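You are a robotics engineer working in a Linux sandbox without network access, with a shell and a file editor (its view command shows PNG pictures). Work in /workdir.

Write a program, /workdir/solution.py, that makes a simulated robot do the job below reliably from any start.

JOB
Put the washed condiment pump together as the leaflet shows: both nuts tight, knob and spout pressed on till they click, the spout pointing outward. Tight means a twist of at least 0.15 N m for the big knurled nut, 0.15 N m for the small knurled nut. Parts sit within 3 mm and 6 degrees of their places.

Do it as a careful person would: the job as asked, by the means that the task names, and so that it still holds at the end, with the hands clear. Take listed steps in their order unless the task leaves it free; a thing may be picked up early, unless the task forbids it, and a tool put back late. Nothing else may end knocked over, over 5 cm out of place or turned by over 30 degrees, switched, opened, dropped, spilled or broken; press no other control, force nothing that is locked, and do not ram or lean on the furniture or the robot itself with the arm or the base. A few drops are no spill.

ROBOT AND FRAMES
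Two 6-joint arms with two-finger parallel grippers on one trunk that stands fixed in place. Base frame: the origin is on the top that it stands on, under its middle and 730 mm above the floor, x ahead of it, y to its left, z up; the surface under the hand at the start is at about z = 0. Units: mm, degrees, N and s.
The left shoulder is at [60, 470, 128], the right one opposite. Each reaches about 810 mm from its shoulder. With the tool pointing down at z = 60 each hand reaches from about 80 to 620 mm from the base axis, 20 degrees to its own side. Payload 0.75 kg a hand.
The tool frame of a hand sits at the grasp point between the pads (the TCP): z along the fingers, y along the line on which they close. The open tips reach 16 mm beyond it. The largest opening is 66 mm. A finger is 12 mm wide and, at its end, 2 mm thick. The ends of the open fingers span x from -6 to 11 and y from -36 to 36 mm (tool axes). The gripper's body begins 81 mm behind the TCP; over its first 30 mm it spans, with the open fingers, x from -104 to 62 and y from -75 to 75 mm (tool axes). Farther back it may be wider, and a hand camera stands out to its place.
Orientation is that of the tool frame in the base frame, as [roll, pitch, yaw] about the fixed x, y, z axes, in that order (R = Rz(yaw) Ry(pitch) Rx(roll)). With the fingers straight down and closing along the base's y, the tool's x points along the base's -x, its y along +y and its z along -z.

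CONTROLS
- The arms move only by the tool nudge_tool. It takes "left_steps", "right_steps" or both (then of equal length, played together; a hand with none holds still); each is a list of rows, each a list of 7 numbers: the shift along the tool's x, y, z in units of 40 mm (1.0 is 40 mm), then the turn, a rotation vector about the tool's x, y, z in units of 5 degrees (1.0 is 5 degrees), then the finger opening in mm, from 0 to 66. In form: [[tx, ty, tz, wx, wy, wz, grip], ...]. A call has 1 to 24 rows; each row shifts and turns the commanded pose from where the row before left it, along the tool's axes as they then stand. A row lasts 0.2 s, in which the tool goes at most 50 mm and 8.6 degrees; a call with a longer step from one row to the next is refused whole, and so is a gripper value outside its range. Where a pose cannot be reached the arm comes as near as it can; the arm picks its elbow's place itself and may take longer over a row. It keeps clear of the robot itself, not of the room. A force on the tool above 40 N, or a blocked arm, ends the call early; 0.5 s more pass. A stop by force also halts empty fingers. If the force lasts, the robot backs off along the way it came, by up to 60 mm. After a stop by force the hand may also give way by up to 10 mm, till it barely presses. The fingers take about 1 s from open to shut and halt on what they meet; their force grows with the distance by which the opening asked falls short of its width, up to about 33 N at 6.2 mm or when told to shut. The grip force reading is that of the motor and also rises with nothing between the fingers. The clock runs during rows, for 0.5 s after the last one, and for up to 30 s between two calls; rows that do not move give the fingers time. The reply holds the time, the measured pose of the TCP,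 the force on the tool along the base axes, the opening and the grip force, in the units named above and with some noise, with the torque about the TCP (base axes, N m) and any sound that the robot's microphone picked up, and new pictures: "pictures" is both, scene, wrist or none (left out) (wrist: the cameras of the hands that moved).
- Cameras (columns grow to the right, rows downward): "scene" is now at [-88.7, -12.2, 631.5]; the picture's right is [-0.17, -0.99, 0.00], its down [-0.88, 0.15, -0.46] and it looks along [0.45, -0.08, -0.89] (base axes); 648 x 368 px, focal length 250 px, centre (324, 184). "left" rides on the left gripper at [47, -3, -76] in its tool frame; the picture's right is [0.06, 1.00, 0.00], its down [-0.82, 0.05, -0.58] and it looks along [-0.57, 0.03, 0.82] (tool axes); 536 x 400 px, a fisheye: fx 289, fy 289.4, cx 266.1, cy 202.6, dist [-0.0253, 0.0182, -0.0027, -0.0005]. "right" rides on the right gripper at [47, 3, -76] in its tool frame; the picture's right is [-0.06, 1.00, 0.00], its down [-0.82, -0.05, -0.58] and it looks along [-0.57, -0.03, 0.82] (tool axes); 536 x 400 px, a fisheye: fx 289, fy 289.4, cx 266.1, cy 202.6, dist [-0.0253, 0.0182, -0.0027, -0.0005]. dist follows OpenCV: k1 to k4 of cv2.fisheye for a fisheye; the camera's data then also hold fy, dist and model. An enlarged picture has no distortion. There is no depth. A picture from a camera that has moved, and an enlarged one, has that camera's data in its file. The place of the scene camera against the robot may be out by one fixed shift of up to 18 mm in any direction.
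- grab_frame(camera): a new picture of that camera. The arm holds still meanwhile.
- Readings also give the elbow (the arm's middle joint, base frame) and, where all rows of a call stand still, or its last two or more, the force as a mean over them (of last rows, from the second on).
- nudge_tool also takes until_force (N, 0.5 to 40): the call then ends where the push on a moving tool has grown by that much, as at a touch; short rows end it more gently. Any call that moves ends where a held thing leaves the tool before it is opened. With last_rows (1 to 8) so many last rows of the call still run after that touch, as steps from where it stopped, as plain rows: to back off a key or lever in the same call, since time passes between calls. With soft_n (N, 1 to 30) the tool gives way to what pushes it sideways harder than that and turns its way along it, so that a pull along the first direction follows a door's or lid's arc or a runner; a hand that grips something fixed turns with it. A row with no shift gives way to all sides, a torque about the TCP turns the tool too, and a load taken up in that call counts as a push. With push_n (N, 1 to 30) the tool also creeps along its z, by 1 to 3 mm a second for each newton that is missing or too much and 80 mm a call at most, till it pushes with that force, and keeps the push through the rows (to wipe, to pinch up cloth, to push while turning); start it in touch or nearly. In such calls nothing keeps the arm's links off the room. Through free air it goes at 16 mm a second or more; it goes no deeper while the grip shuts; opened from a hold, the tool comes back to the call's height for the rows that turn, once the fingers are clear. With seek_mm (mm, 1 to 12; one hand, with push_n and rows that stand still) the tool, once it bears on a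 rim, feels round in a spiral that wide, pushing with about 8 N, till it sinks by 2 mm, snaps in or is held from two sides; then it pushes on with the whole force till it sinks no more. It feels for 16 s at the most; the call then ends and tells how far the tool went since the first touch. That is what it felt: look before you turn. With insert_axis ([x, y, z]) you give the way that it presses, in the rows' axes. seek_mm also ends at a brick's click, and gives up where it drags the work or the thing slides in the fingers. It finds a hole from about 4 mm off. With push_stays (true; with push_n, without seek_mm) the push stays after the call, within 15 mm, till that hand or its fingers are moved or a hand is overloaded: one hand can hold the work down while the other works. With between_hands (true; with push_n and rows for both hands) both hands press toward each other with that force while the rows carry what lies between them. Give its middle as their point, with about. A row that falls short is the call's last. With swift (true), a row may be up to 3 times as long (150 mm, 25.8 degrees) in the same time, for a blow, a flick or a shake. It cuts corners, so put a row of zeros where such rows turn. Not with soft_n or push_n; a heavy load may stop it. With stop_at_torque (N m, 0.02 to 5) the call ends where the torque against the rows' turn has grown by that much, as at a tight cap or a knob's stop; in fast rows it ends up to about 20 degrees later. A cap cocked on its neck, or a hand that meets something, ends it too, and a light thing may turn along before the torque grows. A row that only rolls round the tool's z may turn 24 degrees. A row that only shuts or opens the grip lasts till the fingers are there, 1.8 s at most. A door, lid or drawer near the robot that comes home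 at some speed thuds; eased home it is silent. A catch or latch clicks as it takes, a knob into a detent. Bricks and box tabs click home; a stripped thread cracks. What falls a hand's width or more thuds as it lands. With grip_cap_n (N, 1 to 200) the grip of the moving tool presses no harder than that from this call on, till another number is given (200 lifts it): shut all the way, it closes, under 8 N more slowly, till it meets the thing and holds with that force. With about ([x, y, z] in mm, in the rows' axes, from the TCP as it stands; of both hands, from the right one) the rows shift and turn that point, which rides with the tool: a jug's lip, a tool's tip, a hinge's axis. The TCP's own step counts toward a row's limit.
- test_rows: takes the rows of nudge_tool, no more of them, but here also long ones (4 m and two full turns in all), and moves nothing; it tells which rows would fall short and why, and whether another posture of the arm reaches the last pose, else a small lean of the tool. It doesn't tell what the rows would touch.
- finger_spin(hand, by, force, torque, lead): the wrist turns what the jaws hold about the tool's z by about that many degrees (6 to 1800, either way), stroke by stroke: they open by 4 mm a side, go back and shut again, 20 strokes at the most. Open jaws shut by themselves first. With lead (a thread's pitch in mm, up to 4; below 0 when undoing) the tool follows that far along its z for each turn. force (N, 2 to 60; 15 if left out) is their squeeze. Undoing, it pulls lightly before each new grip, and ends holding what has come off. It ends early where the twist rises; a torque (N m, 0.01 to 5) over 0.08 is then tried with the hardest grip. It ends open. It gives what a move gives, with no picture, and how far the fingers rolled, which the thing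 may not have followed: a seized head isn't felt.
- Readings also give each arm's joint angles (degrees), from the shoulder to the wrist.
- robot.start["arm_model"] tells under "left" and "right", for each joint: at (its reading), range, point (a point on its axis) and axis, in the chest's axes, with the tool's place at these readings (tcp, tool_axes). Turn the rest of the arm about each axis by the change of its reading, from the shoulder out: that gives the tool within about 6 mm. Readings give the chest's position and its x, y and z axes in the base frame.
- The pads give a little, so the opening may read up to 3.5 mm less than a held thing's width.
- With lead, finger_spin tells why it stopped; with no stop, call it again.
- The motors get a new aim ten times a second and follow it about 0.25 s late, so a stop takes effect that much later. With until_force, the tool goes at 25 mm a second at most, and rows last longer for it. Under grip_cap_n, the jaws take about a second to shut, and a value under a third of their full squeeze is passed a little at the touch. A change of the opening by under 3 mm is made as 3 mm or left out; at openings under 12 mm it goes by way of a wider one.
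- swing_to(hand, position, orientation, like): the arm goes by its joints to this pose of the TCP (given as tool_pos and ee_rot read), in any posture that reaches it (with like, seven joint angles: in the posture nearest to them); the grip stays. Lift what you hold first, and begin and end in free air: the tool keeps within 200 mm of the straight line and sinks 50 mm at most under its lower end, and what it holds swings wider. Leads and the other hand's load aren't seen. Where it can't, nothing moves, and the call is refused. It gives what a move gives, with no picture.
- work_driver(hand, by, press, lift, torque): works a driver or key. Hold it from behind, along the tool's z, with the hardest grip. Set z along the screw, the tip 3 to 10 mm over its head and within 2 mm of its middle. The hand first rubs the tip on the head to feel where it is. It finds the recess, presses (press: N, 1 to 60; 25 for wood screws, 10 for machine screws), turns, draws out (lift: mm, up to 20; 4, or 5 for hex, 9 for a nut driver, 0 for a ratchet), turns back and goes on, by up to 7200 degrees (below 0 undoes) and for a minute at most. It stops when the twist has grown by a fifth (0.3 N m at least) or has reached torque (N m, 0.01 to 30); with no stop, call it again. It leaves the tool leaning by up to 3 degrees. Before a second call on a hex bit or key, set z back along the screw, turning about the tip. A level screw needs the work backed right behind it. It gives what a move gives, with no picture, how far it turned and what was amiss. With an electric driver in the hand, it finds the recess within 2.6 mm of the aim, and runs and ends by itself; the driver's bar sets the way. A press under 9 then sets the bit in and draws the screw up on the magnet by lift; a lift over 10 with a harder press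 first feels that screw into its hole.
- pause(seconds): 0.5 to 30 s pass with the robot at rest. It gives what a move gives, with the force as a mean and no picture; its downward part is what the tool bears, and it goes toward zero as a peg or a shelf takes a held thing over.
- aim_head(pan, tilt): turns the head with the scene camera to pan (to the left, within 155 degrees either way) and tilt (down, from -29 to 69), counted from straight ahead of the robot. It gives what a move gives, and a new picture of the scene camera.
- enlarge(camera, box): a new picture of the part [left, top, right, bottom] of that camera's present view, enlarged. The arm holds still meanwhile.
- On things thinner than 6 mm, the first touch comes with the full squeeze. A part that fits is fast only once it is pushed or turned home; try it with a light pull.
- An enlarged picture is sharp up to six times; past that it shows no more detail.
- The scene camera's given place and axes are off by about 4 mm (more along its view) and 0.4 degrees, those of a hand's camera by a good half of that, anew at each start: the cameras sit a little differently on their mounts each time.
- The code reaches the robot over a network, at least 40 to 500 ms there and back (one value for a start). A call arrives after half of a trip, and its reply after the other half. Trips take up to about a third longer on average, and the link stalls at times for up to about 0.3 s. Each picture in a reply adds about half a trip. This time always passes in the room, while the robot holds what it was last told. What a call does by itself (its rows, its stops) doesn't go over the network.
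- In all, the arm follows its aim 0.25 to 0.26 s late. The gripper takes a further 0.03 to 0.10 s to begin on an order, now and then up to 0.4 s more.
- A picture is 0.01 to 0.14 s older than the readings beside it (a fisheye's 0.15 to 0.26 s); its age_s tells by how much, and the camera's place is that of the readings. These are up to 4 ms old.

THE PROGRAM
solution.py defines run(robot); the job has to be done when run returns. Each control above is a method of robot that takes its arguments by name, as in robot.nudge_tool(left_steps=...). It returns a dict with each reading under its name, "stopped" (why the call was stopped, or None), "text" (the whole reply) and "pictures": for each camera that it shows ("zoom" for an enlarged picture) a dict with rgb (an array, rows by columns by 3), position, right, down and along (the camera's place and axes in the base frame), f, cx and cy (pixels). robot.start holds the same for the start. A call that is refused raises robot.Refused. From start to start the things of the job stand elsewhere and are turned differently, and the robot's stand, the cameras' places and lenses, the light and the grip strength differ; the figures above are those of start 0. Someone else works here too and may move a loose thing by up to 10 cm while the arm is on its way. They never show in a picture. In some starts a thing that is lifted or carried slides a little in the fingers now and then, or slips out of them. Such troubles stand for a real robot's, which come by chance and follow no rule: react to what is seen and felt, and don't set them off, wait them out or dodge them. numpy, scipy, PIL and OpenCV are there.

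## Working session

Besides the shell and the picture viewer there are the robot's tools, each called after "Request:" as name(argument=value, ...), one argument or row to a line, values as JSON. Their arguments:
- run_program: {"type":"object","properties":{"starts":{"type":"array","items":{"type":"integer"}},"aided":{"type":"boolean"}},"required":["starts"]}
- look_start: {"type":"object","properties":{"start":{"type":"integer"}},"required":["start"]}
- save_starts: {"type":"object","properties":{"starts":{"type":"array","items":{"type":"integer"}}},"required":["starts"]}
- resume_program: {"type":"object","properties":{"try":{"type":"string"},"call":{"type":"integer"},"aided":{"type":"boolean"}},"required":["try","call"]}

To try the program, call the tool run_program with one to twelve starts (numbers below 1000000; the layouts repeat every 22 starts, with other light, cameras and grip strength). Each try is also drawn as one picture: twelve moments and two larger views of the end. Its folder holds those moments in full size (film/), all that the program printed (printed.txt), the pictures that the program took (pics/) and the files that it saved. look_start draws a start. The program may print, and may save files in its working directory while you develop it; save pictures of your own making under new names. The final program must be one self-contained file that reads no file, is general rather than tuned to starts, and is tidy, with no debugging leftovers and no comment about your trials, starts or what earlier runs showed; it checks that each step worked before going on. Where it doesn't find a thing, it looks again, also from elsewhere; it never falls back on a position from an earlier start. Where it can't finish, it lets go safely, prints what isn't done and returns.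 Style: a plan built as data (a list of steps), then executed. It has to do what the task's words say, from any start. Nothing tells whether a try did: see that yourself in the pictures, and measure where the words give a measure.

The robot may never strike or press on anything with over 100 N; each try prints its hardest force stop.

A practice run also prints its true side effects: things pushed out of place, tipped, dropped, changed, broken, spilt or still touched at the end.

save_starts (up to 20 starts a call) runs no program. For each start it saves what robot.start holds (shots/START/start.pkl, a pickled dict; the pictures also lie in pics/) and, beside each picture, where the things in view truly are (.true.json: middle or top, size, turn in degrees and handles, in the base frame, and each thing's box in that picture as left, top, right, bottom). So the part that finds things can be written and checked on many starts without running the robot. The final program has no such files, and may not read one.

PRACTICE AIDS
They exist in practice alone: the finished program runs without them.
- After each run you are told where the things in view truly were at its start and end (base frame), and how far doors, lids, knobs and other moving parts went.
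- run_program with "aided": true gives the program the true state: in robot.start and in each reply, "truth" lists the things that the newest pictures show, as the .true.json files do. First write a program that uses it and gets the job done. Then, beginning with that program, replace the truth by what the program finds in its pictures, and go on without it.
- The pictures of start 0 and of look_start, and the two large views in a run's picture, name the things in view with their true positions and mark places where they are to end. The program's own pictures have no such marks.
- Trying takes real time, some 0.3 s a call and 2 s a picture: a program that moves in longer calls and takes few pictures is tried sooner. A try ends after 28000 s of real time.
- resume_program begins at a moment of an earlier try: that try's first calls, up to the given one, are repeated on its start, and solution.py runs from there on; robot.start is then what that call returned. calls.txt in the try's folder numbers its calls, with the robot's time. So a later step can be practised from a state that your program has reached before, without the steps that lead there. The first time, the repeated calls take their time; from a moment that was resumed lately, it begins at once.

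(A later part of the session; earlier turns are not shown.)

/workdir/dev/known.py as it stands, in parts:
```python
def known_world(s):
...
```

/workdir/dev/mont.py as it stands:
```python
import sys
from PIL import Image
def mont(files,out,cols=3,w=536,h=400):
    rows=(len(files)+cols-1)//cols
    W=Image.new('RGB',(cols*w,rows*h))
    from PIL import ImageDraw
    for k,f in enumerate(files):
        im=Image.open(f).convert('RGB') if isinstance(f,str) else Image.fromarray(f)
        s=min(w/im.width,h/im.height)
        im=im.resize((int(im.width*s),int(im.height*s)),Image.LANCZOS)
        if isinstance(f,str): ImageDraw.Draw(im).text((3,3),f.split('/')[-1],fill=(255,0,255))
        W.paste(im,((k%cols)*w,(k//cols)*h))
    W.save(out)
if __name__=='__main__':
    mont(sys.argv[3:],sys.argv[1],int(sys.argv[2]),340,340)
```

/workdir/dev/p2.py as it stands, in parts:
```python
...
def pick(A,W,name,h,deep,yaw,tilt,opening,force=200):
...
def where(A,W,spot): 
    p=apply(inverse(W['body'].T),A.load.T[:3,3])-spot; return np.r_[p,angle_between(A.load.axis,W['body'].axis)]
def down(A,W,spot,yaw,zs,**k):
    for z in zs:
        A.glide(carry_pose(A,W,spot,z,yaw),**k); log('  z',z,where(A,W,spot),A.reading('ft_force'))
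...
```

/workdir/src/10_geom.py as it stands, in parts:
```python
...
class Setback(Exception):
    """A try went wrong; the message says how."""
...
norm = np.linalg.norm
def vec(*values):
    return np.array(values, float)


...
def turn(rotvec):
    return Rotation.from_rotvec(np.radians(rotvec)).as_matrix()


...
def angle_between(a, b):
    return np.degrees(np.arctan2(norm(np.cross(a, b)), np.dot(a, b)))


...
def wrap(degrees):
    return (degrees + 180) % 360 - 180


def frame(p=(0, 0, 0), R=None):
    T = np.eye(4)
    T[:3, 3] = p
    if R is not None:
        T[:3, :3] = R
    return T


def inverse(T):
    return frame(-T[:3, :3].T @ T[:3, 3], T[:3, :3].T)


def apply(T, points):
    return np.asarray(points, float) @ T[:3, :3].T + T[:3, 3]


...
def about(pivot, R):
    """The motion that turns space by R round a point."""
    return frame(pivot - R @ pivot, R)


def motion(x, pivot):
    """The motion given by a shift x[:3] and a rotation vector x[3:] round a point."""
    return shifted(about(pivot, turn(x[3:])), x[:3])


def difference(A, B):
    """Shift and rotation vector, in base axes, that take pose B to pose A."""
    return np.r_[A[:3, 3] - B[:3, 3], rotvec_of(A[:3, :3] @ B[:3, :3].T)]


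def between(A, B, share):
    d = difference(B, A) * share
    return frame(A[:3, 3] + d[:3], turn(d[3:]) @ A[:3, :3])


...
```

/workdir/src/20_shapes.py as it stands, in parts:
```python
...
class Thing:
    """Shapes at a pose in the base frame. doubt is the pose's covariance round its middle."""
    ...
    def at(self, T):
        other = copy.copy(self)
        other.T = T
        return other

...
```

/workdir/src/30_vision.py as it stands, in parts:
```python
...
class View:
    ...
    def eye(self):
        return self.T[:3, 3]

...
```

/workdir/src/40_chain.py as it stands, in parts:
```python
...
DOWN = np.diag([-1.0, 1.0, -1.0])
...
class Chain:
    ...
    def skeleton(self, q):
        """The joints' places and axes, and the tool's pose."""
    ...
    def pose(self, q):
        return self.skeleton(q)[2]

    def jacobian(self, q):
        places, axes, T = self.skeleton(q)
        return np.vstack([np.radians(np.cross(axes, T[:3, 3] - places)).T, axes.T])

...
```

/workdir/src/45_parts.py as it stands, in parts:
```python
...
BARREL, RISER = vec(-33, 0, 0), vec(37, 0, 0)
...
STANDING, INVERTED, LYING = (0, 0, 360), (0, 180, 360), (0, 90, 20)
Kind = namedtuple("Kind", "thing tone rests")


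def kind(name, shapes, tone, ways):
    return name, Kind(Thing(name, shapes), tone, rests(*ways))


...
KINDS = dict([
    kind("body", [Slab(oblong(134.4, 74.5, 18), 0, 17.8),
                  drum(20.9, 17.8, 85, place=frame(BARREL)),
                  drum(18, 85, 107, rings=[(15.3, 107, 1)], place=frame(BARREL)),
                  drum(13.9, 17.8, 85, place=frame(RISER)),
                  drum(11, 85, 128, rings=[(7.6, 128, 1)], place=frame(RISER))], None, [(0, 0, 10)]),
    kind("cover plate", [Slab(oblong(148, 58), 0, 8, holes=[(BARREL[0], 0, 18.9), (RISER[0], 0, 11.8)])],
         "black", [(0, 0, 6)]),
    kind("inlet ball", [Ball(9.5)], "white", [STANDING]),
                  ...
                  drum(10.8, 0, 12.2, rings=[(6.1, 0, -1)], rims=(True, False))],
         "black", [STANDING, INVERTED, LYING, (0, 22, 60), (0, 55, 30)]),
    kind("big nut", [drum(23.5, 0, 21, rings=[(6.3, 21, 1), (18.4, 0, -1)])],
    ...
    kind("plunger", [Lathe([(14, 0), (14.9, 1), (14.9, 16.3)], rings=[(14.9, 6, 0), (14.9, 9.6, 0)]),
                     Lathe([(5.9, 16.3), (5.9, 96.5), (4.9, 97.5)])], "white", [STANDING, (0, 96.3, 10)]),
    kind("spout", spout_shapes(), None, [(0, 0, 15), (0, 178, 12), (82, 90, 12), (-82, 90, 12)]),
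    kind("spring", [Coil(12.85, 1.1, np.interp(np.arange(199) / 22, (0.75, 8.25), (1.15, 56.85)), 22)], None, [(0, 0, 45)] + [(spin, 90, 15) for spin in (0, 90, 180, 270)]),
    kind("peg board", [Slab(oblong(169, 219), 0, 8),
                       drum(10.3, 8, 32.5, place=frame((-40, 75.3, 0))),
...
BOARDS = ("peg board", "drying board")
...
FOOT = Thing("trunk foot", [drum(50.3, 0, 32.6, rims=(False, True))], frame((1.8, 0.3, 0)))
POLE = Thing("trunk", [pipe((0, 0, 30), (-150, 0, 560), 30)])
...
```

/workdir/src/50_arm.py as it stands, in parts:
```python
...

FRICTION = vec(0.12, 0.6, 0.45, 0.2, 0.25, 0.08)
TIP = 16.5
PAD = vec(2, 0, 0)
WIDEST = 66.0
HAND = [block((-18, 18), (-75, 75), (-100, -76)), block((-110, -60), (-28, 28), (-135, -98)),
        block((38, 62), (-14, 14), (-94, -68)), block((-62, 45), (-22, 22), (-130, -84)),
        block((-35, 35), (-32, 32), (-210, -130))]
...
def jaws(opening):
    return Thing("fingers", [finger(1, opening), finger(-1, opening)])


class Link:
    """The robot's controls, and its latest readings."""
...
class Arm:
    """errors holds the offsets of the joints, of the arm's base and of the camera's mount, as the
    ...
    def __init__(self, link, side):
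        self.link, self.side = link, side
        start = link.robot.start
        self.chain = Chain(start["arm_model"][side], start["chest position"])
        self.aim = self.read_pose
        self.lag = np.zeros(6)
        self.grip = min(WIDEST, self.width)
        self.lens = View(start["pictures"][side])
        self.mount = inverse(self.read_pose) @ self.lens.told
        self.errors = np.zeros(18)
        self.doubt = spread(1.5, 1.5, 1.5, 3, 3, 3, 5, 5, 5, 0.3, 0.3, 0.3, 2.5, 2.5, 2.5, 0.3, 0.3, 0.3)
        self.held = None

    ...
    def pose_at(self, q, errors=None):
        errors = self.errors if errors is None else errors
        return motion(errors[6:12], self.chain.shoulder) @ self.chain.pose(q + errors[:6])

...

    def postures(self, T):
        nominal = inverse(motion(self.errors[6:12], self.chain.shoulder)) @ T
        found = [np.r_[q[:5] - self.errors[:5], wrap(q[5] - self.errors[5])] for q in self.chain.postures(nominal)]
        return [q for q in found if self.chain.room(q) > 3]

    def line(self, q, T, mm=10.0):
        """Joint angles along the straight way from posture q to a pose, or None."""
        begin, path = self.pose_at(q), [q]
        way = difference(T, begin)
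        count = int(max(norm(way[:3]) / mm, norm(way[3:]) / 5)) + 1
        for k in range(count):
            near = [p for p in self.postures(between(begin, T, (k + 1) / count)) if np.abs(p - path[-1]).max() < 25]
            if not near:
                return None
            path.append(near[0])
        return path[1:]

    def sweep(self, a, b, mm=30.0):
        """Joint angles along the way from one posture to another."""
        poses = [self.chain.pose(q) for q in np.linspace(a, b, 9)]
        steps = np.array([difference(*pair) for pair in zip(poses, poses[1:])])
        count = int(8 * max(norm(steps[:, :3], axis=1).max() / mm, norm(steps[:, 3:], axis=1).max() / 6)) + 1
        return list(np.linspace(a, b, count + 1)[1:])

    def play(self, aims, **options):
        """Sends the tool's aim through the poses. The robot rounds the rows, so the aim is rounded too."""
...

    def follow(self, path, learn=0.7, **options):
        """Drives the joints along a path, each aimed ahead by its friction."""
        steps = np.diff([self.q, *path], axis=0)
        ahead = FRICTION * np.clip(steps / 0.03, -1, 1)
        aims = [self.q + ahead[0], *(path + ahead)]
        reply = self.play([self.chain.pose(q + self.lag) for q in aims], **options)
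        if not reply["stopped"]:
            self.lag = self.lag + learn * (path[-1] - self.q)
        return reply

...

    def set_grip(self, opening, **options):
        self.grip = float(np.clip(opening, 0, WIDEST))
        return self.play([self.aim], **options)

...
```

View /workdir/pics/a.png

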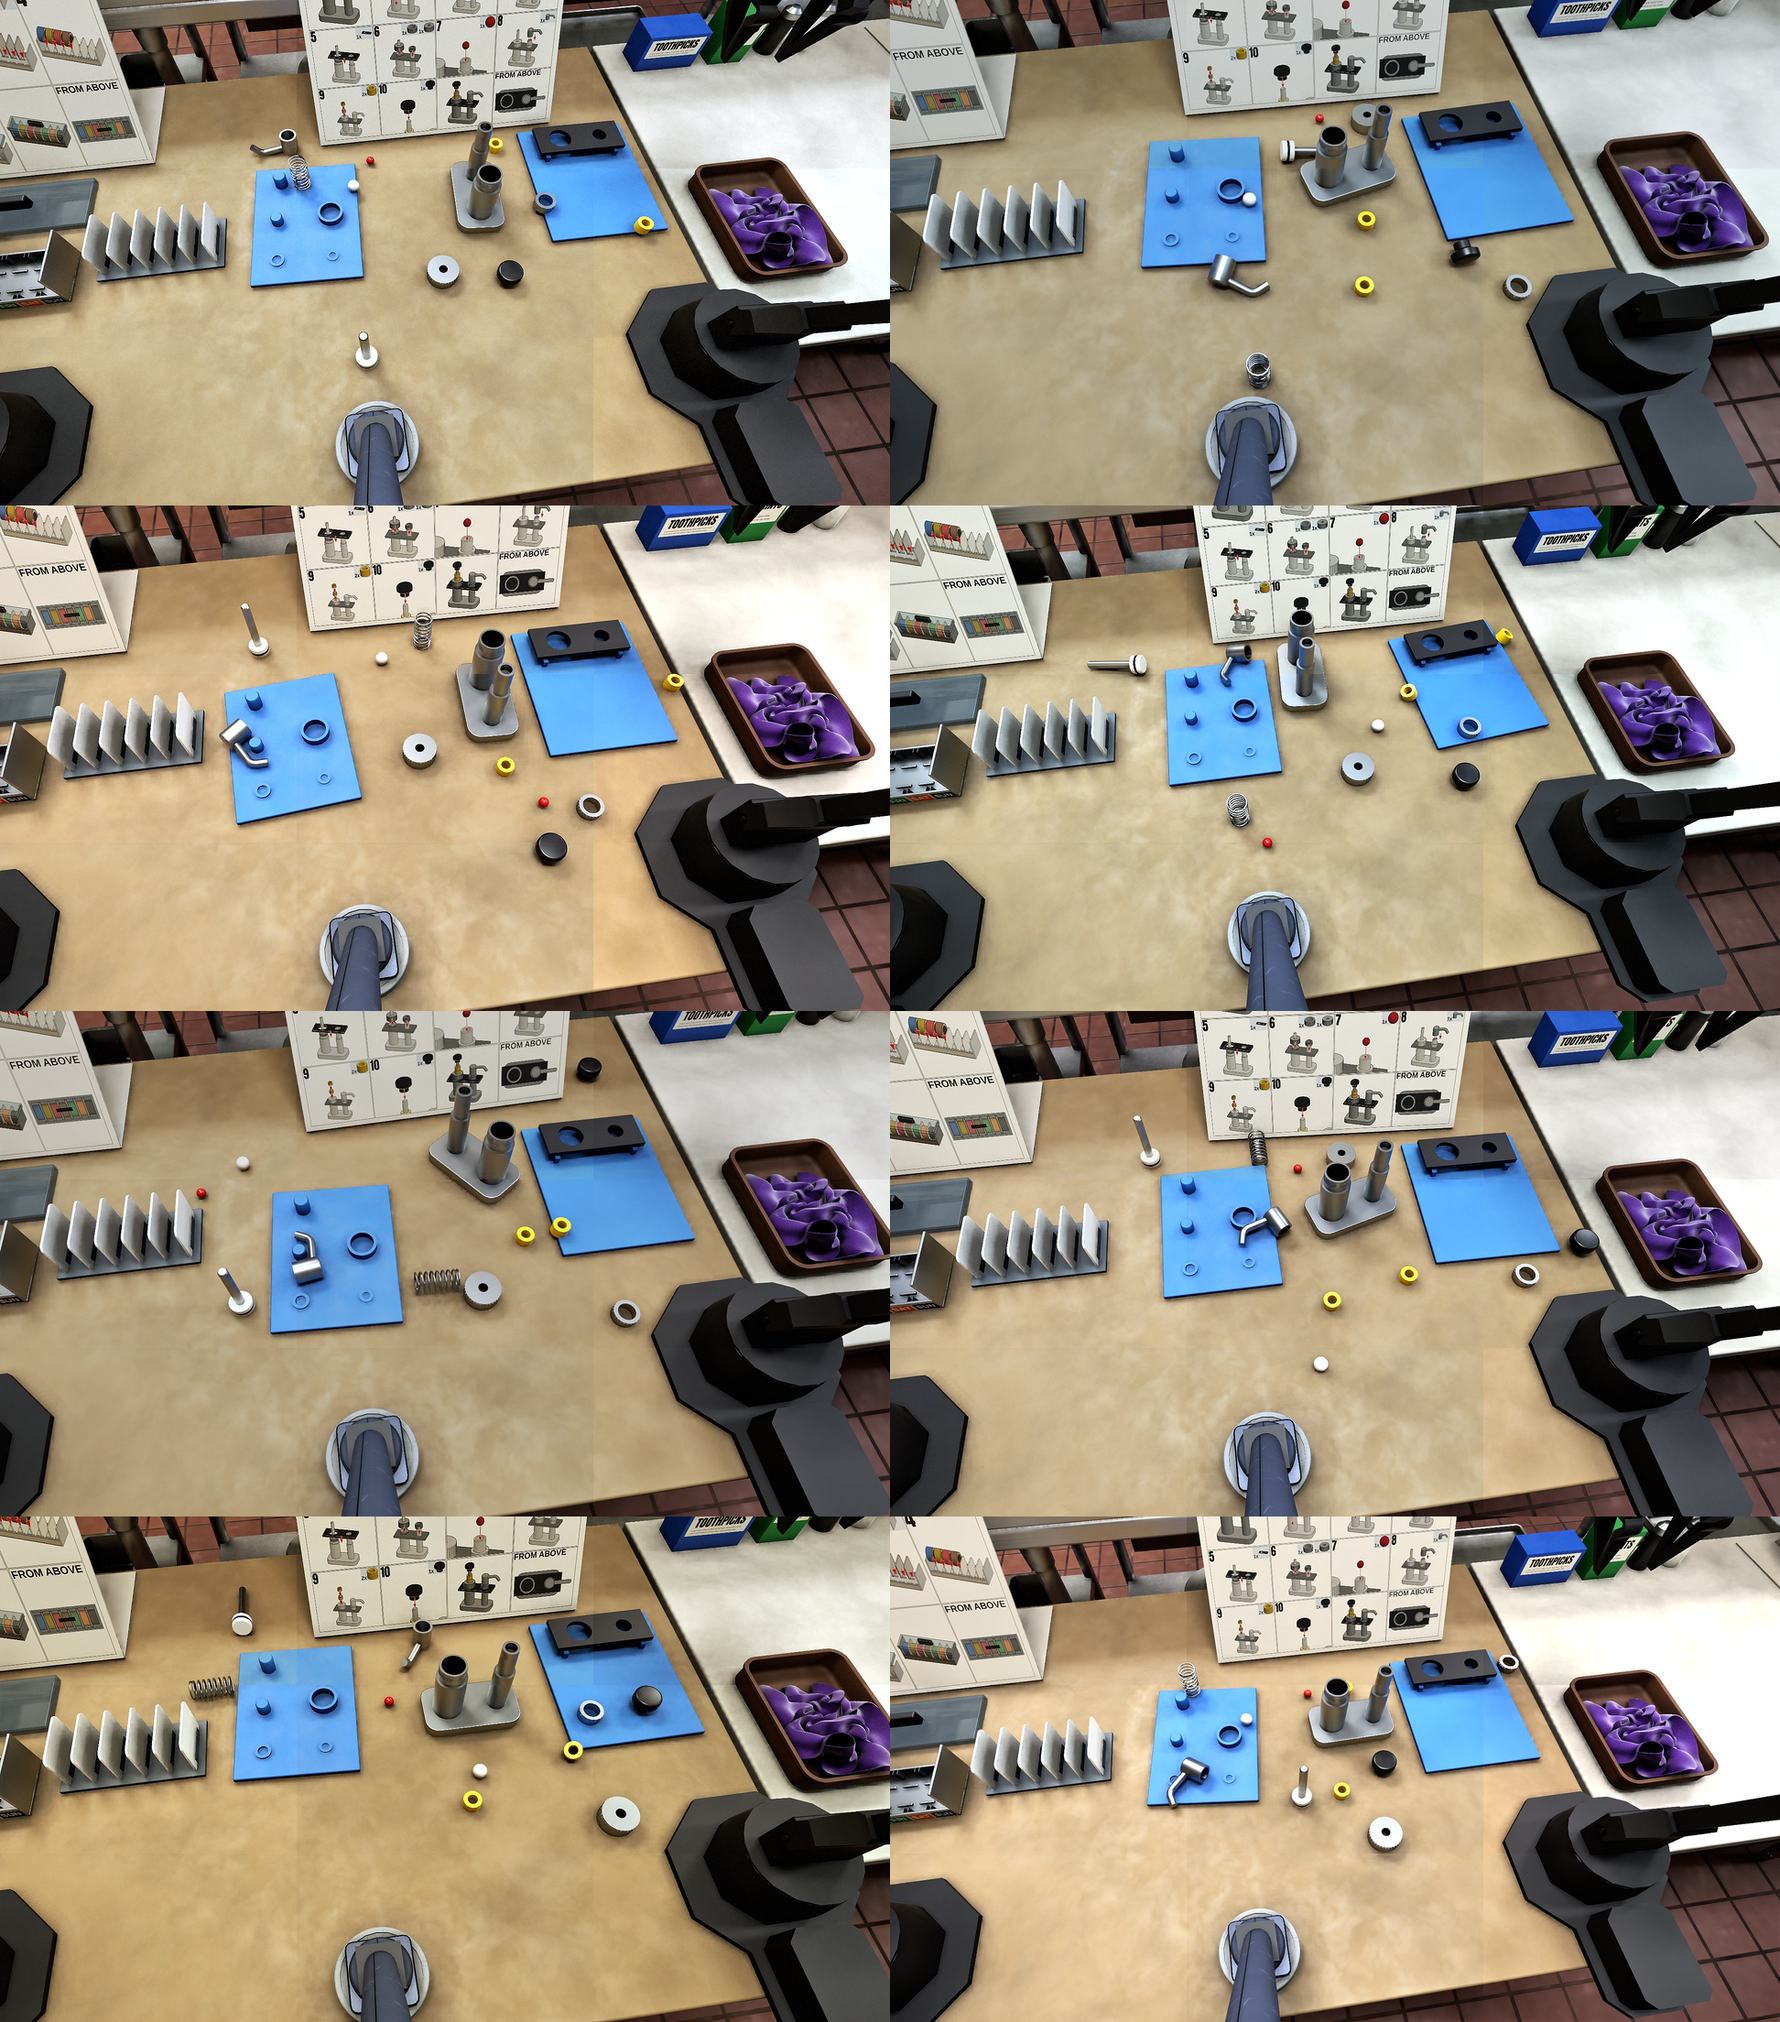

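```bash
cd /workdir; python - <<'EOF'
s=open('src/50_arm.py').read()
a=s.index('    def postures(self, T):'); b=s.index('    def sweep(self')
s=s[:a]+'''    def postures(self, T):
        """The joint angles that bring the tool to poses; NaN where the arm is not at ease."""
        q = self.chain.postures(inverse(motion(self.errors[6:12], self.chain.shoulder)) @ T) - self.errors[:6]
        q[..., 5] = wrap(q[..., 5])
        easy = (self.chain.room(q) > 3) & (q[..., 2] > 30) & (np.abs(q[..., 3]) < 135) & (q[..., 4] > 12)
        return np.where(easy[..., None], q, np.nan)

    def line(self, q, T, mm=10.0):
        """Joint angles along the straight way from posture q to a pose, or None."""
        begin = self.pose_at(q)
        way = difference(T, begin)
        count = int(max(norm(way[:3]) / mm, norm(way[3:]) / 5)) + 1
        path = self.postures(np.array([between(begin, T, (k + 1) / count) for k in range(count)]))
        return list(path) if (np.abs(np.diff([q, *path], axis=0)) < 25).all() else None

'''+s[b:]
a=s.index('    def follow(self'); b=s.index('    def set_grip(')
s=s[:a]+'''    def follow(self, path, learn=0.6, ease=True, **options):
        """Drives the joints along a path, each aimed ahead by its friction, then takes the strain off."""
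        begin = self.q
        ahead = FRICTION * np.clip(np.diff([begin, *path], axis=0) / 0.03, -1, 1)
        aims = [begin + ahead[0], *(path + ahead)] + [path[-1] + ahead[-1], path[-1]] * ease
        reply = self.play([self.chain.pose(q + self.lag) for q in aims], **options)
        if not reply["stopped"]:
            moved = np.ptp([begin, *path], axis=0) > 0.02
            self.lag = self.lag + learn * np.where(moved, 1, 0.5) * np.clip(path[-1] - self.q, -1, 1)
        return reply

    def rest(self):
        self.play([self.chain.pose(self.q + self.lag)])

    def glide(self, T, mm=10.0, **options):
        path = self.line(self.q, T, mm)
        if path is None:
            raise Setback("the arm does not reach there")
        return self.follow(path, **options)

    def inch(self, T, point=PAD, swivel=0.1, learn=0.4):
        """A small move by as few joints as will do, since each sticks and slips. What counts is a
        point in the tool's frame; swivel is the mm that a degree's turn about the vertical is worth."""
        q, tool = self.q, self.tool
        weight = vec(1, 1, 0.6, 0.3, 0.3, swivel)
        wanted = np.r_[apply(T, point) - apply(tool, point), difference(T, tool)[3:]] * weight
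        J = self.chain.jacobian(q + self.errors[:6])
        J[:3] += np.radians(np.cross(J[3:].T, tool[:3, :3] @ point)).T
        J *= weight[:, None]
        options = []
        for used in itertools.product((0, 1), repeat=6):
            step = np.linalg.solve((J * used).T @ (J * used) + 0.005 * np.eye(6), (J * used).T @ wanted)
            options.append((norm(wanted - J @ step) ** 2 + norm(JERK * used) ** 2, step))
        step = min(options, key=lambda option: option[0])[1]
        return self.follow(list(np.linspace(q, q + step, int(norm(wanted[:3]) / 1.5) + 2)[1:]), learn)

    def settle(self, T, point=PAD, mm=0.6, swivel=0.1, tries=4):
        for _ in range(tries):
            miss = np.r_[apply(T, point) - apply(self.tool, point), difference(T, self.tool)[5]]
            if norm(miss * (1, 1, 0.3, swivel)) < mm:
                break
            self.inch(T, point, swivel)

'''+s[b:]
s=s.replace('FRICTION = vec(0.12, 0.6, 0.45, 0.2, 0.25, 0.08)','FRICTION = vec(0.12, 0.55, 0.45, 0.17, 0.22, 0.1)\nJERK = vec(0.6, 0.15, 0.55, 0.2, 0.25, 0.1)')
s=s.replace('self.lag = np.zeros(6)','self.lag = vec(0, -0.5, -0.5, 0, 0.1, 0)')
open('src/50_arm.py','w').write(s)
EOF
cat > src/60_bench.py <<'EOF'


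# ---------------------------------------------------------------------------
# What is on the bench, and how much room it leaves to a hand.
# ---------------------------------------------------------------------------

BOARD_TOP = 8.0


class Bench:
    """things: all that has been found, by name. fitted: the parts that are in the pump.
    clutter: points that stand for whatever else is on the table."""

    def __init__(self):
        self.things = {}
        self.fitted = ["body"]
        self.clutter = np.zeros((0, 3))

    @property
    def pump(self):
        return [self.things[name] for name in self.fitted if name in self.things]

    def others(self, *names):
        return [thing for name, thing in self.things.items() if name not in names]

    def move_pump(self, move):
        for thing in self.pump:
            self.things[thing.name] = thing.moved(move)

    def floor(self, points, margin=0.0):
        """The height of the table or of a board under points."""
        height = np.zeros(points.shape[:-1])
        for board in (self.things[name] for name in BOARDS if name in self.things):
            slab = board.shapes[0]
            over = (apply(inverse(board.T), points) @ slab.sides.T < slab.offsets[:-2] + margin).all(-1)
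            height[over] = BOARD_TOP
        return height

    def beads(self, *but):
        """Points on all that rises above the floor."""
        clouds = [self.clutter, POLE.beads(), FOOT.beads()]
        for thing in self.others(*but):
            cloud = thing.beads()
            clouds.append(cloud[cloud[:, 2] > BOARD_TOP + 1] if thing.name in BOARDS else cloud)
        return np.concatenate(clouds)


def distance_to(hull, points):
    return (points @ hull.normals.T - hull.offsets).max(1).min(initial=100.0)


def hand_room(T, opening, beads):
    """How far the points lie from the fingers and from the rest of the hand, beyond what each needs."""
    points = apply(inverse(T), beads)
    points = points[(np.abs(points - (-20, 0, -95)) < (130, 115, 150)).all(1)]
    points[:, 1] = np.abs(points[:, 1])
    behind = points[points[:, 2] < -40]
    return min(distance_to(jaws(opening).shapes[0], points) - 2, *(distance_to(part, behind) - 7 for part in HAND))


def floor_room(T, opening, bench):
    """The same for the floor, and for many poses at once."""
    rooms = []
    for shapes, need in ((jaws(opening).shapes, 1.5), (HAND, 7)):
        corners = np.concatenate([shape.corners for shape in shapes])
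        points = corners @ np.swapaxes(T[..., :3, :3], -1, -2) + T[..., None, :3, 3]
        rooms.append((points[..., 2] - bench.floor(points, 1.5)).min(-1) - need)
    return np.minimum(*rooms)


def forearm_room(arm, q, tree):
    elbow, wrist = arm.chain.skeleton(q + arm.errors[:6])[0][[2, 4]]
    return tree.query(np.linspace(elbow, wrist, 10))[0].min() - 45
EOF
cat > src/65_grasps.py <<'EOF'


# ---------------------------------------------------------------------------
# Choosing grasps and routes.
# ---------------------------------------------------------------------------

Grip = namedtuple("Grip", "width heights spins tilts lean")
Grip.__doc__ = """How a part is held: across this width, at one of these heights on its axis (the first
is best), turned by one of the spins round that axis and tilted about the jaws' line, best by lean."""
ROUND, WIDE = tuple(range(0, 360, 15)), tuple(range(-60, 61, 10))
GRIPS = {
    "inlet ball": Grip(19, (10.5, 12), ROUND, WIDE, 10),
    "outlet ball": Grip(14, (9, 10), ROUND, WIDE, 10),
    "spring": Grip(28, (48, 42, 53), ROUND, WIDE, 15),
    "plunger": Grip(11.8, (72, 82, 62), ROUND, WIDE, 15),
    "cover plate": Grip(58, (4,), (0, 180), WIDE, 0),
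    "big nut": Grip(47, (11, 14), ROUND, WIDE, 15),
    "small nut": Grip(33, (9.5, 11.5), ROUND, WIDE, 15),
    "spout": Grip(29, (20, 26, 14, 9), ROUND, tuple(range(-180, 180, 10)), 15),
    "first collar": Grip(24, (10, 12), ROUND, WIDE, 15),
    "second collar": Grip(24, (10, 12), ROUND, WIDE, 15),
    "knob": Grip(37.6, (19, 22), ROUND, tuple(range(-180, 180, 10)), 15),
}
UNSYMMETRIC = ("cover plate", "spout")
REVERSIBLE = ("spring", "small nut", "first collar", "second collar", "cover plate")
BITE = 6.0
BACK_OFF = 55.0
Choice = namedtuple("Choice", "cost arm thing grasp opening goal")


def jaw_opening(name, gap):
    return int(min(GRIPS[name].width + 2 * gap, WIDEST))


@functools.lru_cache(maxsize=None)
def grasps(name):
    """The tool's poses in the part's frame, by height, tilt and spin, and what each costs."""
    grip, cloud = GRIPS[name], KINDS[name].thing.cloud
    jutting = cloud[np.hypot(*cloud[:, :2].T) > grip.width / 2 + 2] if name in ("spout", "plunger") else cloud[:0]
    poses = np.zeros((len(grip.heights), len(grip.tilts), len(grip.spins), 4, 4))
    costs = np.zeros(poses.shape[:3])
    for i, j, k in np.ndindex(costs.shape):
        R = turn(Z * grip.spins[k]) @ turn(Y * -grip.tilts[j]) @ DOWN
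        T = poses[i, j, k] = frame(grip.heights[i] * Z - R @ (PAD + (TIP - BITE) * Z), R)
        room = min(hand_room(T, jaw_opening(name, gap), jutting) for gap in (0, 4, 8))
        costs[i, j, k] = 0.7 * i + (min(abs(grip.tilts[j] - grip.lean), 70) / 25) ** 2 + cramp(room + 1)
    return poses, costs


def cramp(room):
    """The cost of having so few mm to spare."""
    return np.where(room < 0, np.inf, np.clip(1 - room / 6, 0, 1) ** 2 * 3)


def strain(q):
    """The cost of postures: a stretched elbow, a straight wrist and a rolled forearm serve badly."""
    cost = (np.maximum(75 - q[..., 2], 0) / 15) ** 2 + (np.maximum(40 - q[..., 4], 0) / 12) ** 2 \
        + (q[..., 3] / 70) ** 2 + (np.maximum(np.abs(q[..., 5]) - 130, 0) / 30) ** 2
    return np.nan_to_num(cost, nan=np.inf, posinf=np.inf)


def backed(T, mm):
    return T @ frame(-mm * Z)


def rate(arm, thing, bench, gap, rise=25.0, beads=None, among=None):
    """What each grasp of a thing costs where it is. Without beads, only the floor is heeded."""
    poses, costs = grasps(thing.name)
    poses, opening = thing.T @ poses, jaw_opening(thing.name, gap)
    lifted = frame(rise * Z) @ poses
    q = arm.postures(poses)
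    costs = costs + np.maximum(strain(q), 0.5 * strain(arm.postures(lifted)))
    costs[~np.isfinite(strain(arm.postures(backed(poses, 30))))] = np.inf
    if among is not None:
        costs[~among] = np.inf
    viable = np.isfinite(costs)
    costs[viable] += cramp(2 * floor_room(poses[viable], opening, bench))
    if beads is not None:
        tree = cKDTree(beads)
        near = beads[norm(beads - thing.middle, axis=1) < 330]
        for index in zip(*np.nonzero(np.isfinite(costs))):
            costs[index] += cramp(min(hand_room(poses[index], opening, near), hand_room(lifted[index], opening, near),
                                      forearm_room(arm, q[index], tree)))
    return costs


def best_pair(name, here, there):
    """The cheapest grasp that serves in two places: its cost, its index, and its spin's index there."""
    spins = np.broadcast_to(np.arange(here.shape[2]), here.shape)
    if name not in UNSYMMETRIC:
        there, spins = there.min(2, keepdims=True), np.broadcast_to(there.argmin(2)[..., None], here.shape)
    total = here + there - np.nan_to_num(grasps(name)[1], posinf=0)
    index = np.unravel_index(np.argmin(total), total.shape)
    return total[index], index, spins[index]


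def ends(thing):
    """The thing, and the same turned over where that makes no difference."""
    flip = about(thing.centre, turn(X * 180))
    return [thing] + [thing.at(thing.T @ flip)] * (thing.name in REVERSIBLE)


class Planner:
    def __init__(self, arms, bench):
        self.arms, self.bench = arms, bench

    def picks(self, arm, thing):
        """Ways to take a thing up: (thing, opening, costs of its grasps)."""
        beads, found = self.bench.beads(thing.name), []
        q = arm.postures(thing.T @ grasps(thing.name)[0])
        for end in ends(thing):
            way = np.nan_to_num(np.abs(arm.postures(end.T @ grasps(thing.name)[0]) - arm.q)[..., 3:].sum(-1))
            for gap, extra in ((8, 0), (4, 1.5)):
                costs = rate(arm, end, self.bench, gap, beads=beads) + extra + np.minimum(way / 30, 1.5)
                found.append((end, jaw_opening(thing.name, gap), costs))
        return [pick for pick in found if np.isfinite(pick[2]).any()]

    @staticmethod
    def choose(arm, picks, goal, there, extra=0.0):
        choices = [Choice(np.inf, arm, None, None, None, None)]
        for thing, opening, here in picks:
            cost, index, spin = best_pair(thing.name, here, there)
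            poses = grasps(thing.name)[0]
            spun = goal.T @ poses[(*index[:2], spin)] @ inverse(poses[index])
            choices.append(Choice(cost + extra, arm, thing, poses[index], opening, spun))
        return min(choices, key=lambda choice: choice.cost)

    def free_spots(self, name):
        """Places on the table with room all round, that both arms reach."""
        spots = np.array(list(itertools.product(range(120, 330, 30), range(-330, 100, 30), [0])), float)
        beads = np.concatenate([self.bench.beads(name)] + [self.bench.things[board].beads() for board in BOARDS
                                                           if board in self.bench.things])
        room = cKDTree(beads[beads[:, 2] < 140, :2]).query(spots[:, :2])[0]
        reach = norm((spots - self.arms[0].chain.shoulder)[:, :2], axis=1)
        merit = np.minimum(room, 110) - 0.25 * np.abs(reach - 430)
        spots, merit, chosen = spots[room > 60], merit[room > 60], []
        for spot in spots[np.argsort(-merit)]:
            if all(norm(spot - other) > 70 for other in chosen):
                chosen.append(spot)
        return chosen[:4]

    def plan(self, name, seat, rise):
        """How to take a part up so as to bring it to its seat; failing that, to a better place on the
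        table. Returns the choice and whether its goal is the seat."""
        main, thing, bench = self.arms[0], self.bench.things[name], self.bench
        beads = bench.beads(name)
        at_seat = rate(main, thing.at(seat), bench, 4, rise, beads)
        picks = [self.picks(arm, thing) for arm in self.arms[:1]]
        direct = self.choose(main, picks[0], thing.at(seat), at_seat)
        if direct.cost < 11:
            return direct, True
        picks += [self.picks(arm, thing) for arm in self.arms[1:]]

        def relay(rest, beads=None):
            onward = min(best_pair(name, rate(main, end, bench, 8, beads=beads), at_seat)[0] for end in ends(rest))
            extra = 5 + min(onward, 40 + angle_between(rest.axis, Z) / 6)
            return min((self.choose(arm, ways, rest, rate(arm, rest, bench, 6, beads=beads), extra)
                        for arm, ways in zip(self.arms, picks) if ways), key=lambda choice: choice.cost)

        if any(picks):
            rests = [resting(thing, R, spot) for spot in self.free_spots(name) for R in KINDS[name].steady]
            better = min([relay(rest, beads) for rest in sorted(rests, key=lambda rest: relay(rest).cost)[:4]],
                         key=lambda choice: choice.cost)
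            if better.cost < direct.cost:
                return better, False
        if direct.cost == np.inf:
            raise Setback(f"there is no room to take hold of the {name}")
        return direct, True

    def route(self, arm, goal, *but):
        """Joint angles along a way to a posture that keeps the hand and its load clear of everything."""
        beads = self.bench.beads(*but)
        tree = cKDTree(beads)

        def room(q):
            T = arm.pose_at(q)
            rooms = [hand_room(T, round(arm.grip if arm.held is None else arm.width), beads),
                     floor_room(T, round(WIDEST), self.bench), forearm_room(arm, q, tree)]
            if arm.held is not None:
                load = arm.held.moved(T).beads()
                rooms += [tree.query(load)[0].min() - 4, (load[:, 2] - self.bench.floor(load)).min()]
            return min(rooms)

        begin, ways = arm.q, []
        needs = [(arm.pose_at(q)[:3, 3], room(q)) for q in (begin, goal)]
        for rise, fold in sorted(itertools.product((0, 5, 10, 16, 24, 34), (0, 12, 25)), key=sum):
            offset = vec(0, -rise - fold, fold, 0, 0, 0)
            corners = [begin, begin + offset, goal + offset, goal] if rise + fold else [begin, goal]
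            if arm.chain.room(np.array(corners)).min() < 1:
                continue
            fine = [q for a, b in zip(corners, corners[1:]) for q in arm.sweep(a, b, 12.0)]
            slack = min(room(q) - min(25, *(spare - 1 + 0.2 * norm(arm.pose_at(q)[:3, 3] - end) for end, spare in needs))
                        for q in fine)
            ways.append((slack, [q for a, b in zip(corners, corners[1:]) for q in arm.sweep(a, b)]))
            if slack >= 0:
                break
        slack, path = max(ways, key=lambda way: way[0], default=(-np.inf, None))
        if slack < -10:
            raise Setback("there is no clear way for the arm")
        return path


def resting(thing, R, spot):
    """The thing in this rotation, lying on the level of a spot with its middle over it."""
    middle = R @ thing.centre
    return thing.at(frame(spot - (*middle[:2], (thing.cloud @ R.T)[:, 2].min()), R))
EOF
sed -i '/^        q = arm.postures(thing.T @ grasps(thing.name)\[0\])$/d' src/65_grasps.py
python - <<'EOF'
s=open('/workdir/src/45_parts.py').read()
s=s.replace('''Kind = namedtuple("Kind", "thing tone rests")


def kind(name, shapes, tone, ways):
    return name, Kind(Thing(name, shapes), tone, rests(*ways))
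''','''Kind = namedtuple("Kind", "thing tone rests steady")


def kind(name, shapes, tone, ways, steady=(STANDING,)):
    """ways: how the thing may be found; steady: how it may be set down."""
    return name, Kind(Thing(name, shapes), tone, rests(*ways), rests(*steady))
''')
s=s.replace('"black", [(0, 0, 6)]),','"black", [(0, 0, 6)], [(0, 0, 45)]),')
s=s.replace('(0, 22, 60), (0, 55, 30)]),','(0, 22, 60), (0, 55, 30)], [STANDING, (0, 90, 45)]),')
s=s.replace('[STANDING, (0, 96.3, 10)]),','[STANDING, (0, 96.3, 10)],\n         [STANDING, (0, 96.3, 45)]),')
s=s.replace('(82, 90, 12), (-82, 90, 12)]),','(82, 90, 12), (-82, 90, 12)],\n         [(82, 90, 45), (-82, 90, 45)]),')
s=s.replace('22)], None, [(0, 0, 45)] + [(spin, 90, 15) for spin in (0, 90, 180, 270)]),','22)], None,\n         [(0, 0, 45)] + [(spin, 90, 15) for spin in (0, 90, 180, 270)], [STANDING, (0, 90, 45)]),')
open('/workdir/src/45_parts.py','w').write(s)
EOF
cat > dev/t24.py <<'EOF'
from lib import *
import builtins
def log(*a): pass
exec(open('/workdir/dev/known.py').read())
st=pickle.load(open('/workdir/shots/0/start.pkl','rb'))
class R: start=st
L=Link(R); arms=[Arm(L,'right'),Arm(L,'left')]
B=Bench(); B.things=known_world(0); P=Planner(arms,B)
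for n,spot,z in (('inlet ball',BARREL,109),('spring',BARREL,80),('plunger',BARREL,85),('cover plate',0*Z,85),('small nut',RISER,93),('spout',RISER,110),('knob',BARREL,170)):
    t=time.time(); c,d=P.plan(n,B.things['body'].T@frame(spot+z*Z),40)
    print(n,d,round(float(c.cost),1),c.arm.side,c.opening,'tilt',angle_between(c.grasp[:3,2],-Z).round(),c.arm.postures(c.thing.T@c.grasp),c.arm.postures(c.goal@c.grasp),c.goal[:3,3],c.goal[:3,2],round(time.time()-t,1))
    t=time.time(); p=P.route(c.arm,c.arm.postures(backed(c.thing.T@c.grasp,55))); print('   route',len(p),round(time.time()-t,1))
EOF
cd dev; python t24.py
```

```text
inlet ball True 2.8 right 35 tilt 20.0 [53.43 37.13 74.98 -1.12 47.91  3.03] [ 45.45  -5.41 117.55  -2.45  47.94   6.63] [ 330.36 -204.6   108.98] [-0. -0.  1.] 0.8
   route 18 0.1
spring True 3.3 right 44 tilt 40.0 [ 51.61  42.41  65.24  23.45  36.76 -36.16] [  29.05   22.04   86.08   29.4    99.37 -133.46] [ 330.38 -204.59   79.98] [-0. -0.  1.] 0.8
   route 19 0.0
plunger True 1.5 right 27 tilt 10.0 [83.32 20.5  90.74 -0.5  58.79  2.57] [ 44.91  -1.56 104.09  -0.9   67.47   5.04] [ 330.37 -204.59   84.98] [-0. -0.  1.] 1.9
   route 20 0.1
cover plate True 1.5 right 66 tilt 0.0 [  8.91  16.89 106.12  -0.    57.    99.6 ] [40.69 12.45 98.82 -0.01 68.7  45.55] [ 363.26 -207.39   84.99] [-0. -0.  1.] 0.1
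   route 16 0.0
small nut True 2.2 right 49 tilt 0.0 [ 29.73   4.82 125.52   0.    49.67  86.72] [37.08 16.13 90.69 -0.01 73.14 86.93] [ 400.12 -210.52   93.01] [-0. -0.  1.] 1.1
   route 10 0.0Traceback (most recent call last):
  File "/workdir/dev/t24.py", line 10, in <module>
    t=time.time(); c,d=P.plan(n,B.things['body'].T@frame(spot+z*Z),40)
                       ~~~~~~^^^^^^^^^^^^^^^^^^^^^^^^^^^^^^^^^^^^^^^^^
  File "/workdir/src/65_grasps.py", line 166, in plan
    raise Setback(f"there is no room to take hold of the {name}")
lib.Setback: there is no room to take hold of the spout
```

```bash
cd /workdir/dev; cat > t25.py <<'EOF'
exec(open('t24.py').read().split('for n,spot')[0])
th=B.things['spout']; print(th.T)
g,c=grasps('spout'); print(np.isfinite(c).sum(2))
for arm in arms:
    for bd in (None,B.beads('spout')):
        r=rate(arm,th,B,8,beads=bd); print(arm.side,np.isfinite(r).sum(2))
print(P.free_spots('spout'))
for R in KINDS['spout'].steady[:8:2]:
    r=rate(arms[1],resting(th,R,P.free_spots('spout')[0]),B,6); print(np.isfinite(r).sum(2)[2])
r=rate(arms[0],th.at(B.things['body'].T@frame(RISER+110*Z)),B,4,40,B.beads('spout')); print(np.isfinite(r).sum(2))
EOF
python t25.py
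```

```text
[[ -0.11   0.99  -0.   515.89]
 [  0.99   0.11   0.03  93.11]
 [  0.03   0.    -1.    34.6 ]
 [  0.     0.     0.     1.  ]]
[[14 14 14 16 16 14 10 10  8  8  8  8  8  8 10 10 10 12 10 12 10 10 10  8  8  8  8  8  8 10 10 14 16 16 14 14]
 [14 14 12 12 12 10  8  8  8  8  8  8  8 10 10 10 12 12 12 12 12 10 10 10  8  8  8  8  8  8  8 10 10 12 12 14]
 [24 24 24 24 22 22 20 16 12 12 12 12 10 10 10 10 10  8 10  8 10 10 10 10 10 12 12 12 14 18 22 22 22 24 24 24]
 [24 24 24 24 24 24 24 18 18 18 16 14 12 12 10 12 10  8 10  8 10 12 10 12 12 14 16 16 18 18 24 24 24 24 24 24]]
right [[0 0 0 0 2 4 0 0 0 0 0 0 0 0 0 0 0 0 0 0 0 0 0 0 0 0 0 0 0 0 0 0 2 0 0 0]
 [0 0 0 0 0 0 0 0 0 0 0 0 0 0 0 0 0 0 0 0 0 0 0 0 0 0 0 0 0 0 0 0 0 0 0 0]
 [0 0 0 0 2 5 0 0 0 0 0 0 0 0 0 0 0 0 0 0 0 0 0 0 0 0 0 0 0 0 0 0 2 0 0 0]
 [0 0 0 0 1 5 2 0 0 0 0 0 0 0 0 0 0 0 0 0 0 0 0 0 0 0 0 0 0 0 0 0 2 0 0 0]]
right [[0 0 0 0 0 1 0 0 0 0 0 0 0 0 0 0 0 0 0 0 0 0 0 0 0 0 0 0 0 0 0 0 0 0 0 0]
 [0 0 0 0 0 0 0 0 0 0 0 0 0 0 0 0 0 0 0 0 0 0 0 0 0 0 0 0 0 0 0 0 0 0 0 0]
 [0 0 0 0 0 2 0 0 0 0 0 0 0 0 0 0 0 0 0 0 0 0 0 0 0 0 0 0 0 0 0 0 1 0 0 0]
 [0 0 0 0 0 2 2 0 0 0 0 0 0 0 0 0 0 0 0 0 0 0 0 0 0 0 0 0 0 0 0 0 1 0 0 0]]
left [[ 0  5  6  7  7  6  0  0  0  0  0  0  0  0  0  0  0  0  0  0  0  0  0  0  0  0  0  0  0  0  0  0  6  6  5  4]
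 [ 0  2  0  0  0  0  0  0  0  0  0  0  0  0  0  0  0  0  0  0  0  0  0  0  0  0  0  0  0  0  0  0  0  0  0  3]
 [ 0  9 11 11 10  9  5  0  0  0  0  0  0  0  0  0  0  0  0  0  0  0  0  0  0  0  0  0  0  0  0  5  9 10 10  8]
 [ 0  9 11 11 11 10  5  0  0  0  0  0  0  0  0  0  0  0  0  0  0  0  0  0  0  0  0  0  0  0  0  5 10 10 10  8]]
left [[ 0  5  6  6  5  4  0  0  0  0  0  0  0  0  0  0  0  0  0  0  0  0  0  0  0  0  0  0  0  0  0  0  5  5  5  4]
 [ 0  2  0  0  0  0  0  0  0  0  0  0  0  0  0  0  0  0  0  0  0  0  0  0  0  0  0  0  0  0  0  0  0  0  0  3]
 [ 0  9  9  8  6  5  4  0  0  0  0  0  0  0  0  0  0  0  0  0  0  0  0  0  0  0  0  0  0  0  0  5  5  7 10  8]
 [ 0  9 11  8  7  5  4  0  0  0  0  0  0  0  0  0  0  0  0  0  0  0  0  0  0  0  0  0  0  0  0  5  5 10 10  8]]
[array([ 120., -120.,    0.]), array([180., -60.,   0.]), array([150.,  90.,   0.]), array([ 120., -330.,    0.])]
[0 0 0 0 0 0 0 0 0 0 0 0 0 0 0 0 0 0 0 0 0 0 0 0 0 0 0 0 0 0 0 0 0 0 0 0]
[0 0 0 0 0 0 0 0 0 0 1 1 0 0 0 0 0 0 0 0 0 0 0 0 0 1 1 0 0 0 0 0 0 0 0 0]
[0 0 0 0 0 1 1 1 1 1 1 1 0 0 0 0 0 0 0 0 0 0 0 0 0 1 1 1 1 1 1 1 0 0 0 0]
[0 0 0 0 0 0 0 0 0 0 0 0 0 0 0 0 0 0 0 0 0 0 0 0 0 0 0 0 2 2 2 1 0 0 0 0]
[[ 0  0  0  0  0  0  0  0  0  0  5  5  6  6  7  9  9 11 10 12 10 10  8  6  6  2  2  0  0  0  0  0  0  0  0  0]
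 [ 0  0  0  0  0  0  0  0  0  0  5  5  6  6  7  9 11 11 12 12 12 10  8  6  6  4  2  1  0  0  0  0  0  0  0  0]
 [ 0  0  0  0  0  0  0  0  0  1  3  8  8  8  9  9  9  8 10  8 10 10  9  8  8  5  4  2  2  1  0  0  0  0  0  0]
 [ 0  0  0  0  0  0  0  0  0  0  1  9 10 10  9 11  9  8 10  8 10 12  9 10 10  6  4  4  4  0  0  0  0  0  0  0]]
```

```bash
cd /workdir/dev; cat > t25.py <<'EOF'
exec(open('t24.py').read().split('for n,spot')[0])
th=B.things['spout']; G=GRIPS['spout']
def show(r):
    for j,t in enumerate(G.tilts):
        if np.isfinite(r[2,j]).any(): print('  ',t,[G.spins[k] for k in np.nonzero(np.isfinite(r[2,j]))[0]])
show(rate(arms[1],th,B,8,beads=B.beads('spout')))
for R in KINDS['spout'].steady[4:6]+KINDS['spout'].steady[12:13]:
    print('rest'); show(rate(arms[1],resting(th,R,P.free_spots('spout')[2]),B,6))
print(arms[1].postures(th.T@grasps('spout')[0][2,[5,6,30,31]][:,[6,18]]))
EOF
python t25.py
```

```text
   -170 [0, 15, 255, 270, 285, 300, 315, 330, 345]
   -160 [0, 15, 30, 240, 285, 300, 315, 330, 345]
   -150 [0, 15, 30, 240, 300, 315, 330, 345]
   -140 [0, 15, 30, 315, 330, 345]
   -130 [0, 15, 30, 330, 345]
   -120 [0, 15, 30, 345]
   130 [150, 165, 180, 195, 210]
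   140 [150, 165, 180, 195, 210]
   150 [60, 120, 150, 165, 180, 195, 210]
   160 [60, 75, 90, 105, 120, 150, 165, 180, 195, 210]
   170 [75, 90, 105, 120, 150, 165, 180, 195]
rest
   -130 [105]
   -120 [105]
   -110 [105]
   -100 [105]
   -90 [105]
   -80 [105]
   -70 [105]
   70 [285]
   80 [285]
   90 [285]
   100 [270, 285]
   110 [270, 285]
   120 [270, 285]
   130 [285]
   140 [285]
rest
   -130 [105]
   -120 [105]
   -110 [105]
   -100 [105]
   -90 [105]
   -80 [105]
   -70 [105]
   70 [285]
   80 [285]
   90 [285]
   100 [270, 285]
   110 [270, 285]
   120 [270, 285]
   130 [285]
   140 [285]
rest
   -130 [255]
   -120 [255]
   -110 [255]
   -100 [255]
   -90 [255]
   -80 [255]
   -70 [255]
   70 [75]
   80 [75]
   90 [75]
   100 [75, 90]
   110 [75, 90]
   120 [75, 90]
   130 [75]
   140 [75]
[[[    nan     nan     nan     nan     nan     nan]
  [ -53.3    41.15   80.63   62.56   49.36  -98.57]]

 [[    nan     nan     nan     nan     nan     nan]
  [ -55.4    42.68   84.51   78.49   52.02 -113.86]]

 [[ -55.6    42.93   84.82   78.83   52.06   65.39]
  [    nan     nan     nan     nan     nan     nan]]

 [[ -53.55   41.24   81.13   62.97   49.27   80.59]
  [    nan     nan     nan     nan     nan     nan]]]
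```

```bash
cd /workdir; python - <<'EOF'
s=open('src/65_grasps.py').read()
a=s.index('    def plan(self'); b=s.index('    def route(self')
s=s[:a]+'''    def relay(self, name, picks, at_seat, beads):
        """The best way to set a part down elsewhere, from where it can go on to its seat."""
        thing, main = self.bench.things[name], self.arms[0]
        rests = [resting(thing, R, spot) for spot in self.free_spots(name) for R in KINDS[name].steady]
        tables = [rate(main, rest, self.bench, 6) + RELAY + angle_between(rest.axis, Z) / 60 for rest in rests]
        onward = [best_pair(name, table, at_seat)[0] for table in tables]
        by_way = np.min([table + cost for table, cost in zip(tables, onward)], axis=0)
        onward = [min(cost, best_pair(name, table, by_way)[0]) for table, cost in zip(tables, onward)]

        def transfer(arm, rest, cost, beads=None):
            if beads is not None and np.isfinite(cost):
                cost = max(cost, min(best_pair(name, rate(main, rest, self.bench, 6, beads=beads), there)[0] + RELAY
                                     for there in (at_seat, by_way)))
            return self.choose(arm, picks[arm], rest, rate(arm, rest, self.bench, 6, beads=beads), cost)

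        ways = [(arm, *pair) for arm in picks for pair in zip(rests, onward) if picks[arm] and np.isfinite(pair[1])]
        ways.sort(key=lambda way: transfer(*way).cost)
        return min([transfer(*way, beads) for way in ways[:6]], key=lambda choice: choice.cost, default=NO_CHOICE)

    def plan(self, name, seat, rise):
        """How to take a part up so as to bring it to its seat, or first to a better place on the table.
        Returns the choice and whether its goal is the seat."""
        main, thing, beads = self.arms[0], self.bench.things[name], self.bench.beads(name)
        at_seat = rate(main, thing.at(seat), self.bench, 4, rise, beads)
        picks = {main: self.picks(main, thing)}
        choice = direct = self.choose(main, picks[main], thing.at(seat), at_seat)
        if direct.cost > 2 * RELAY:
            picks.update({arm: self.picks(arm, thing) for arm in self.arms[1:]})
            choice = min(direct, self.relay(name, picks, at_seat, beads), key=lambda choice: choice.cost)
        if choice.cost == np.inf:
            raise Setback(f"there is no room to take hold of the {name}")
        return choice, choice is direct

'''+s[b:]
s=s.replace('''Choice = namedtuple("Choice", "cost arm thing grasp opening goal")
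''','''RELAY = 5.5
Choice = namedtuple("Choice", "cost arm thing grasp opening goal")
NO_CHOICE = Choice(np.inf, None, None, None, None, None)
''').replace('choices = [Choice(np.inf, arm, None, None, None, None)]','choices = [NO_CHOICE]')
s=s.replace('"spout": Grip(29, (20, 26, 14, 9), ROUND,','"spout": Grip(29, (20, 14, 26, 9), ROUND + (82, 98, 262, 278),')
s=s.replace(', among=None):','):').replace('''    if among is not None:
        costs[~among] = np.inf
''','')
open('src/65_grasps.py','w').write(s)
s=open('/workdir/src/45_parts.py').read()
s=s.replace('[(82, 90, 45), (-82, 90, 45)]),','[(82, 90, 45), (-82, 90, 45), (0, 178, 45)]),')
open('/workdir/src/45_parts.py','w').write(s)
EOF
cd dev; cat > t25.py <<'EOF'
exec(open('t24.py').read().split('for n,spot')[0])
for drop in (None,'spring'):
  B.things=known_world(0); B.things.pop(drop,None); n='spout'
  for k in range(4):
    t=time.time(); c,d=P.plan(n,B.things['body'].T@frame(RISER+110*Z),40)
    print(n,d,round(float(c.cost),1),c.arm.side,c.opening,'tilt',angle_between(c.grasp[:3,2],-Z).round(),c.arm.postures(c.thing.T@c.grasp),c.arm.postures(c.goal@c.grasp),c.goal[:3,3],c.goal[:3,2],round(time.time()-t,1))
    if d: break
    B.things[n]=c.thing.at(c.goal)
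EOF
python t25.py
```

```text
spout False 50.3 left 45 tilt 150.0 [-34.35  38.57  76.03 -22.22  43.24  47.63] [-86.28  39.85  74.26   9.67  34.77 -17.83] [ 120.   -146.2    38.16] [-0.   -0.03 -1.  ] 16.9
spout False 27.2 right 45 tilt 140.0 [ 57.78  17.77 115.58  37.13  71.37  46.42] [108.65  20.06 122.49 -51.12  68.82 141.84] [ 101.67 -146.59   14.5 ] [ 1. -0.  0.] 8.7
spout True 9.1 right 45 tilt 50.0 [ 58.34  18.75 118.36  40.16  67.57  31.7 ] [ 53.19  37.47  66.83 -36.67 110.34 130.96] [ 400.11 -210.52  110.01] [-0. -0.  1.] 0.6
spout False 31.8 left 45 tilt 130.0 [-54.39  44.31  73.51  58.65  58.19 -99.32] [-54.35  19.5  116.75 -54.38  51.28 -61.  ] [181.76  84.16  14.5 ] [-0.71 -0.71  0.  ] 6.9
spout True 14.8 right 45 tilt 80.0 [  80.39   41.28   66.76   -6.43   63.93 -142.19] [  11.13   13.93  131.63  104.47   68.32 -146.25] [ 400.11 -210.52  110.01] [-0. -0.  1.] 6.9
```

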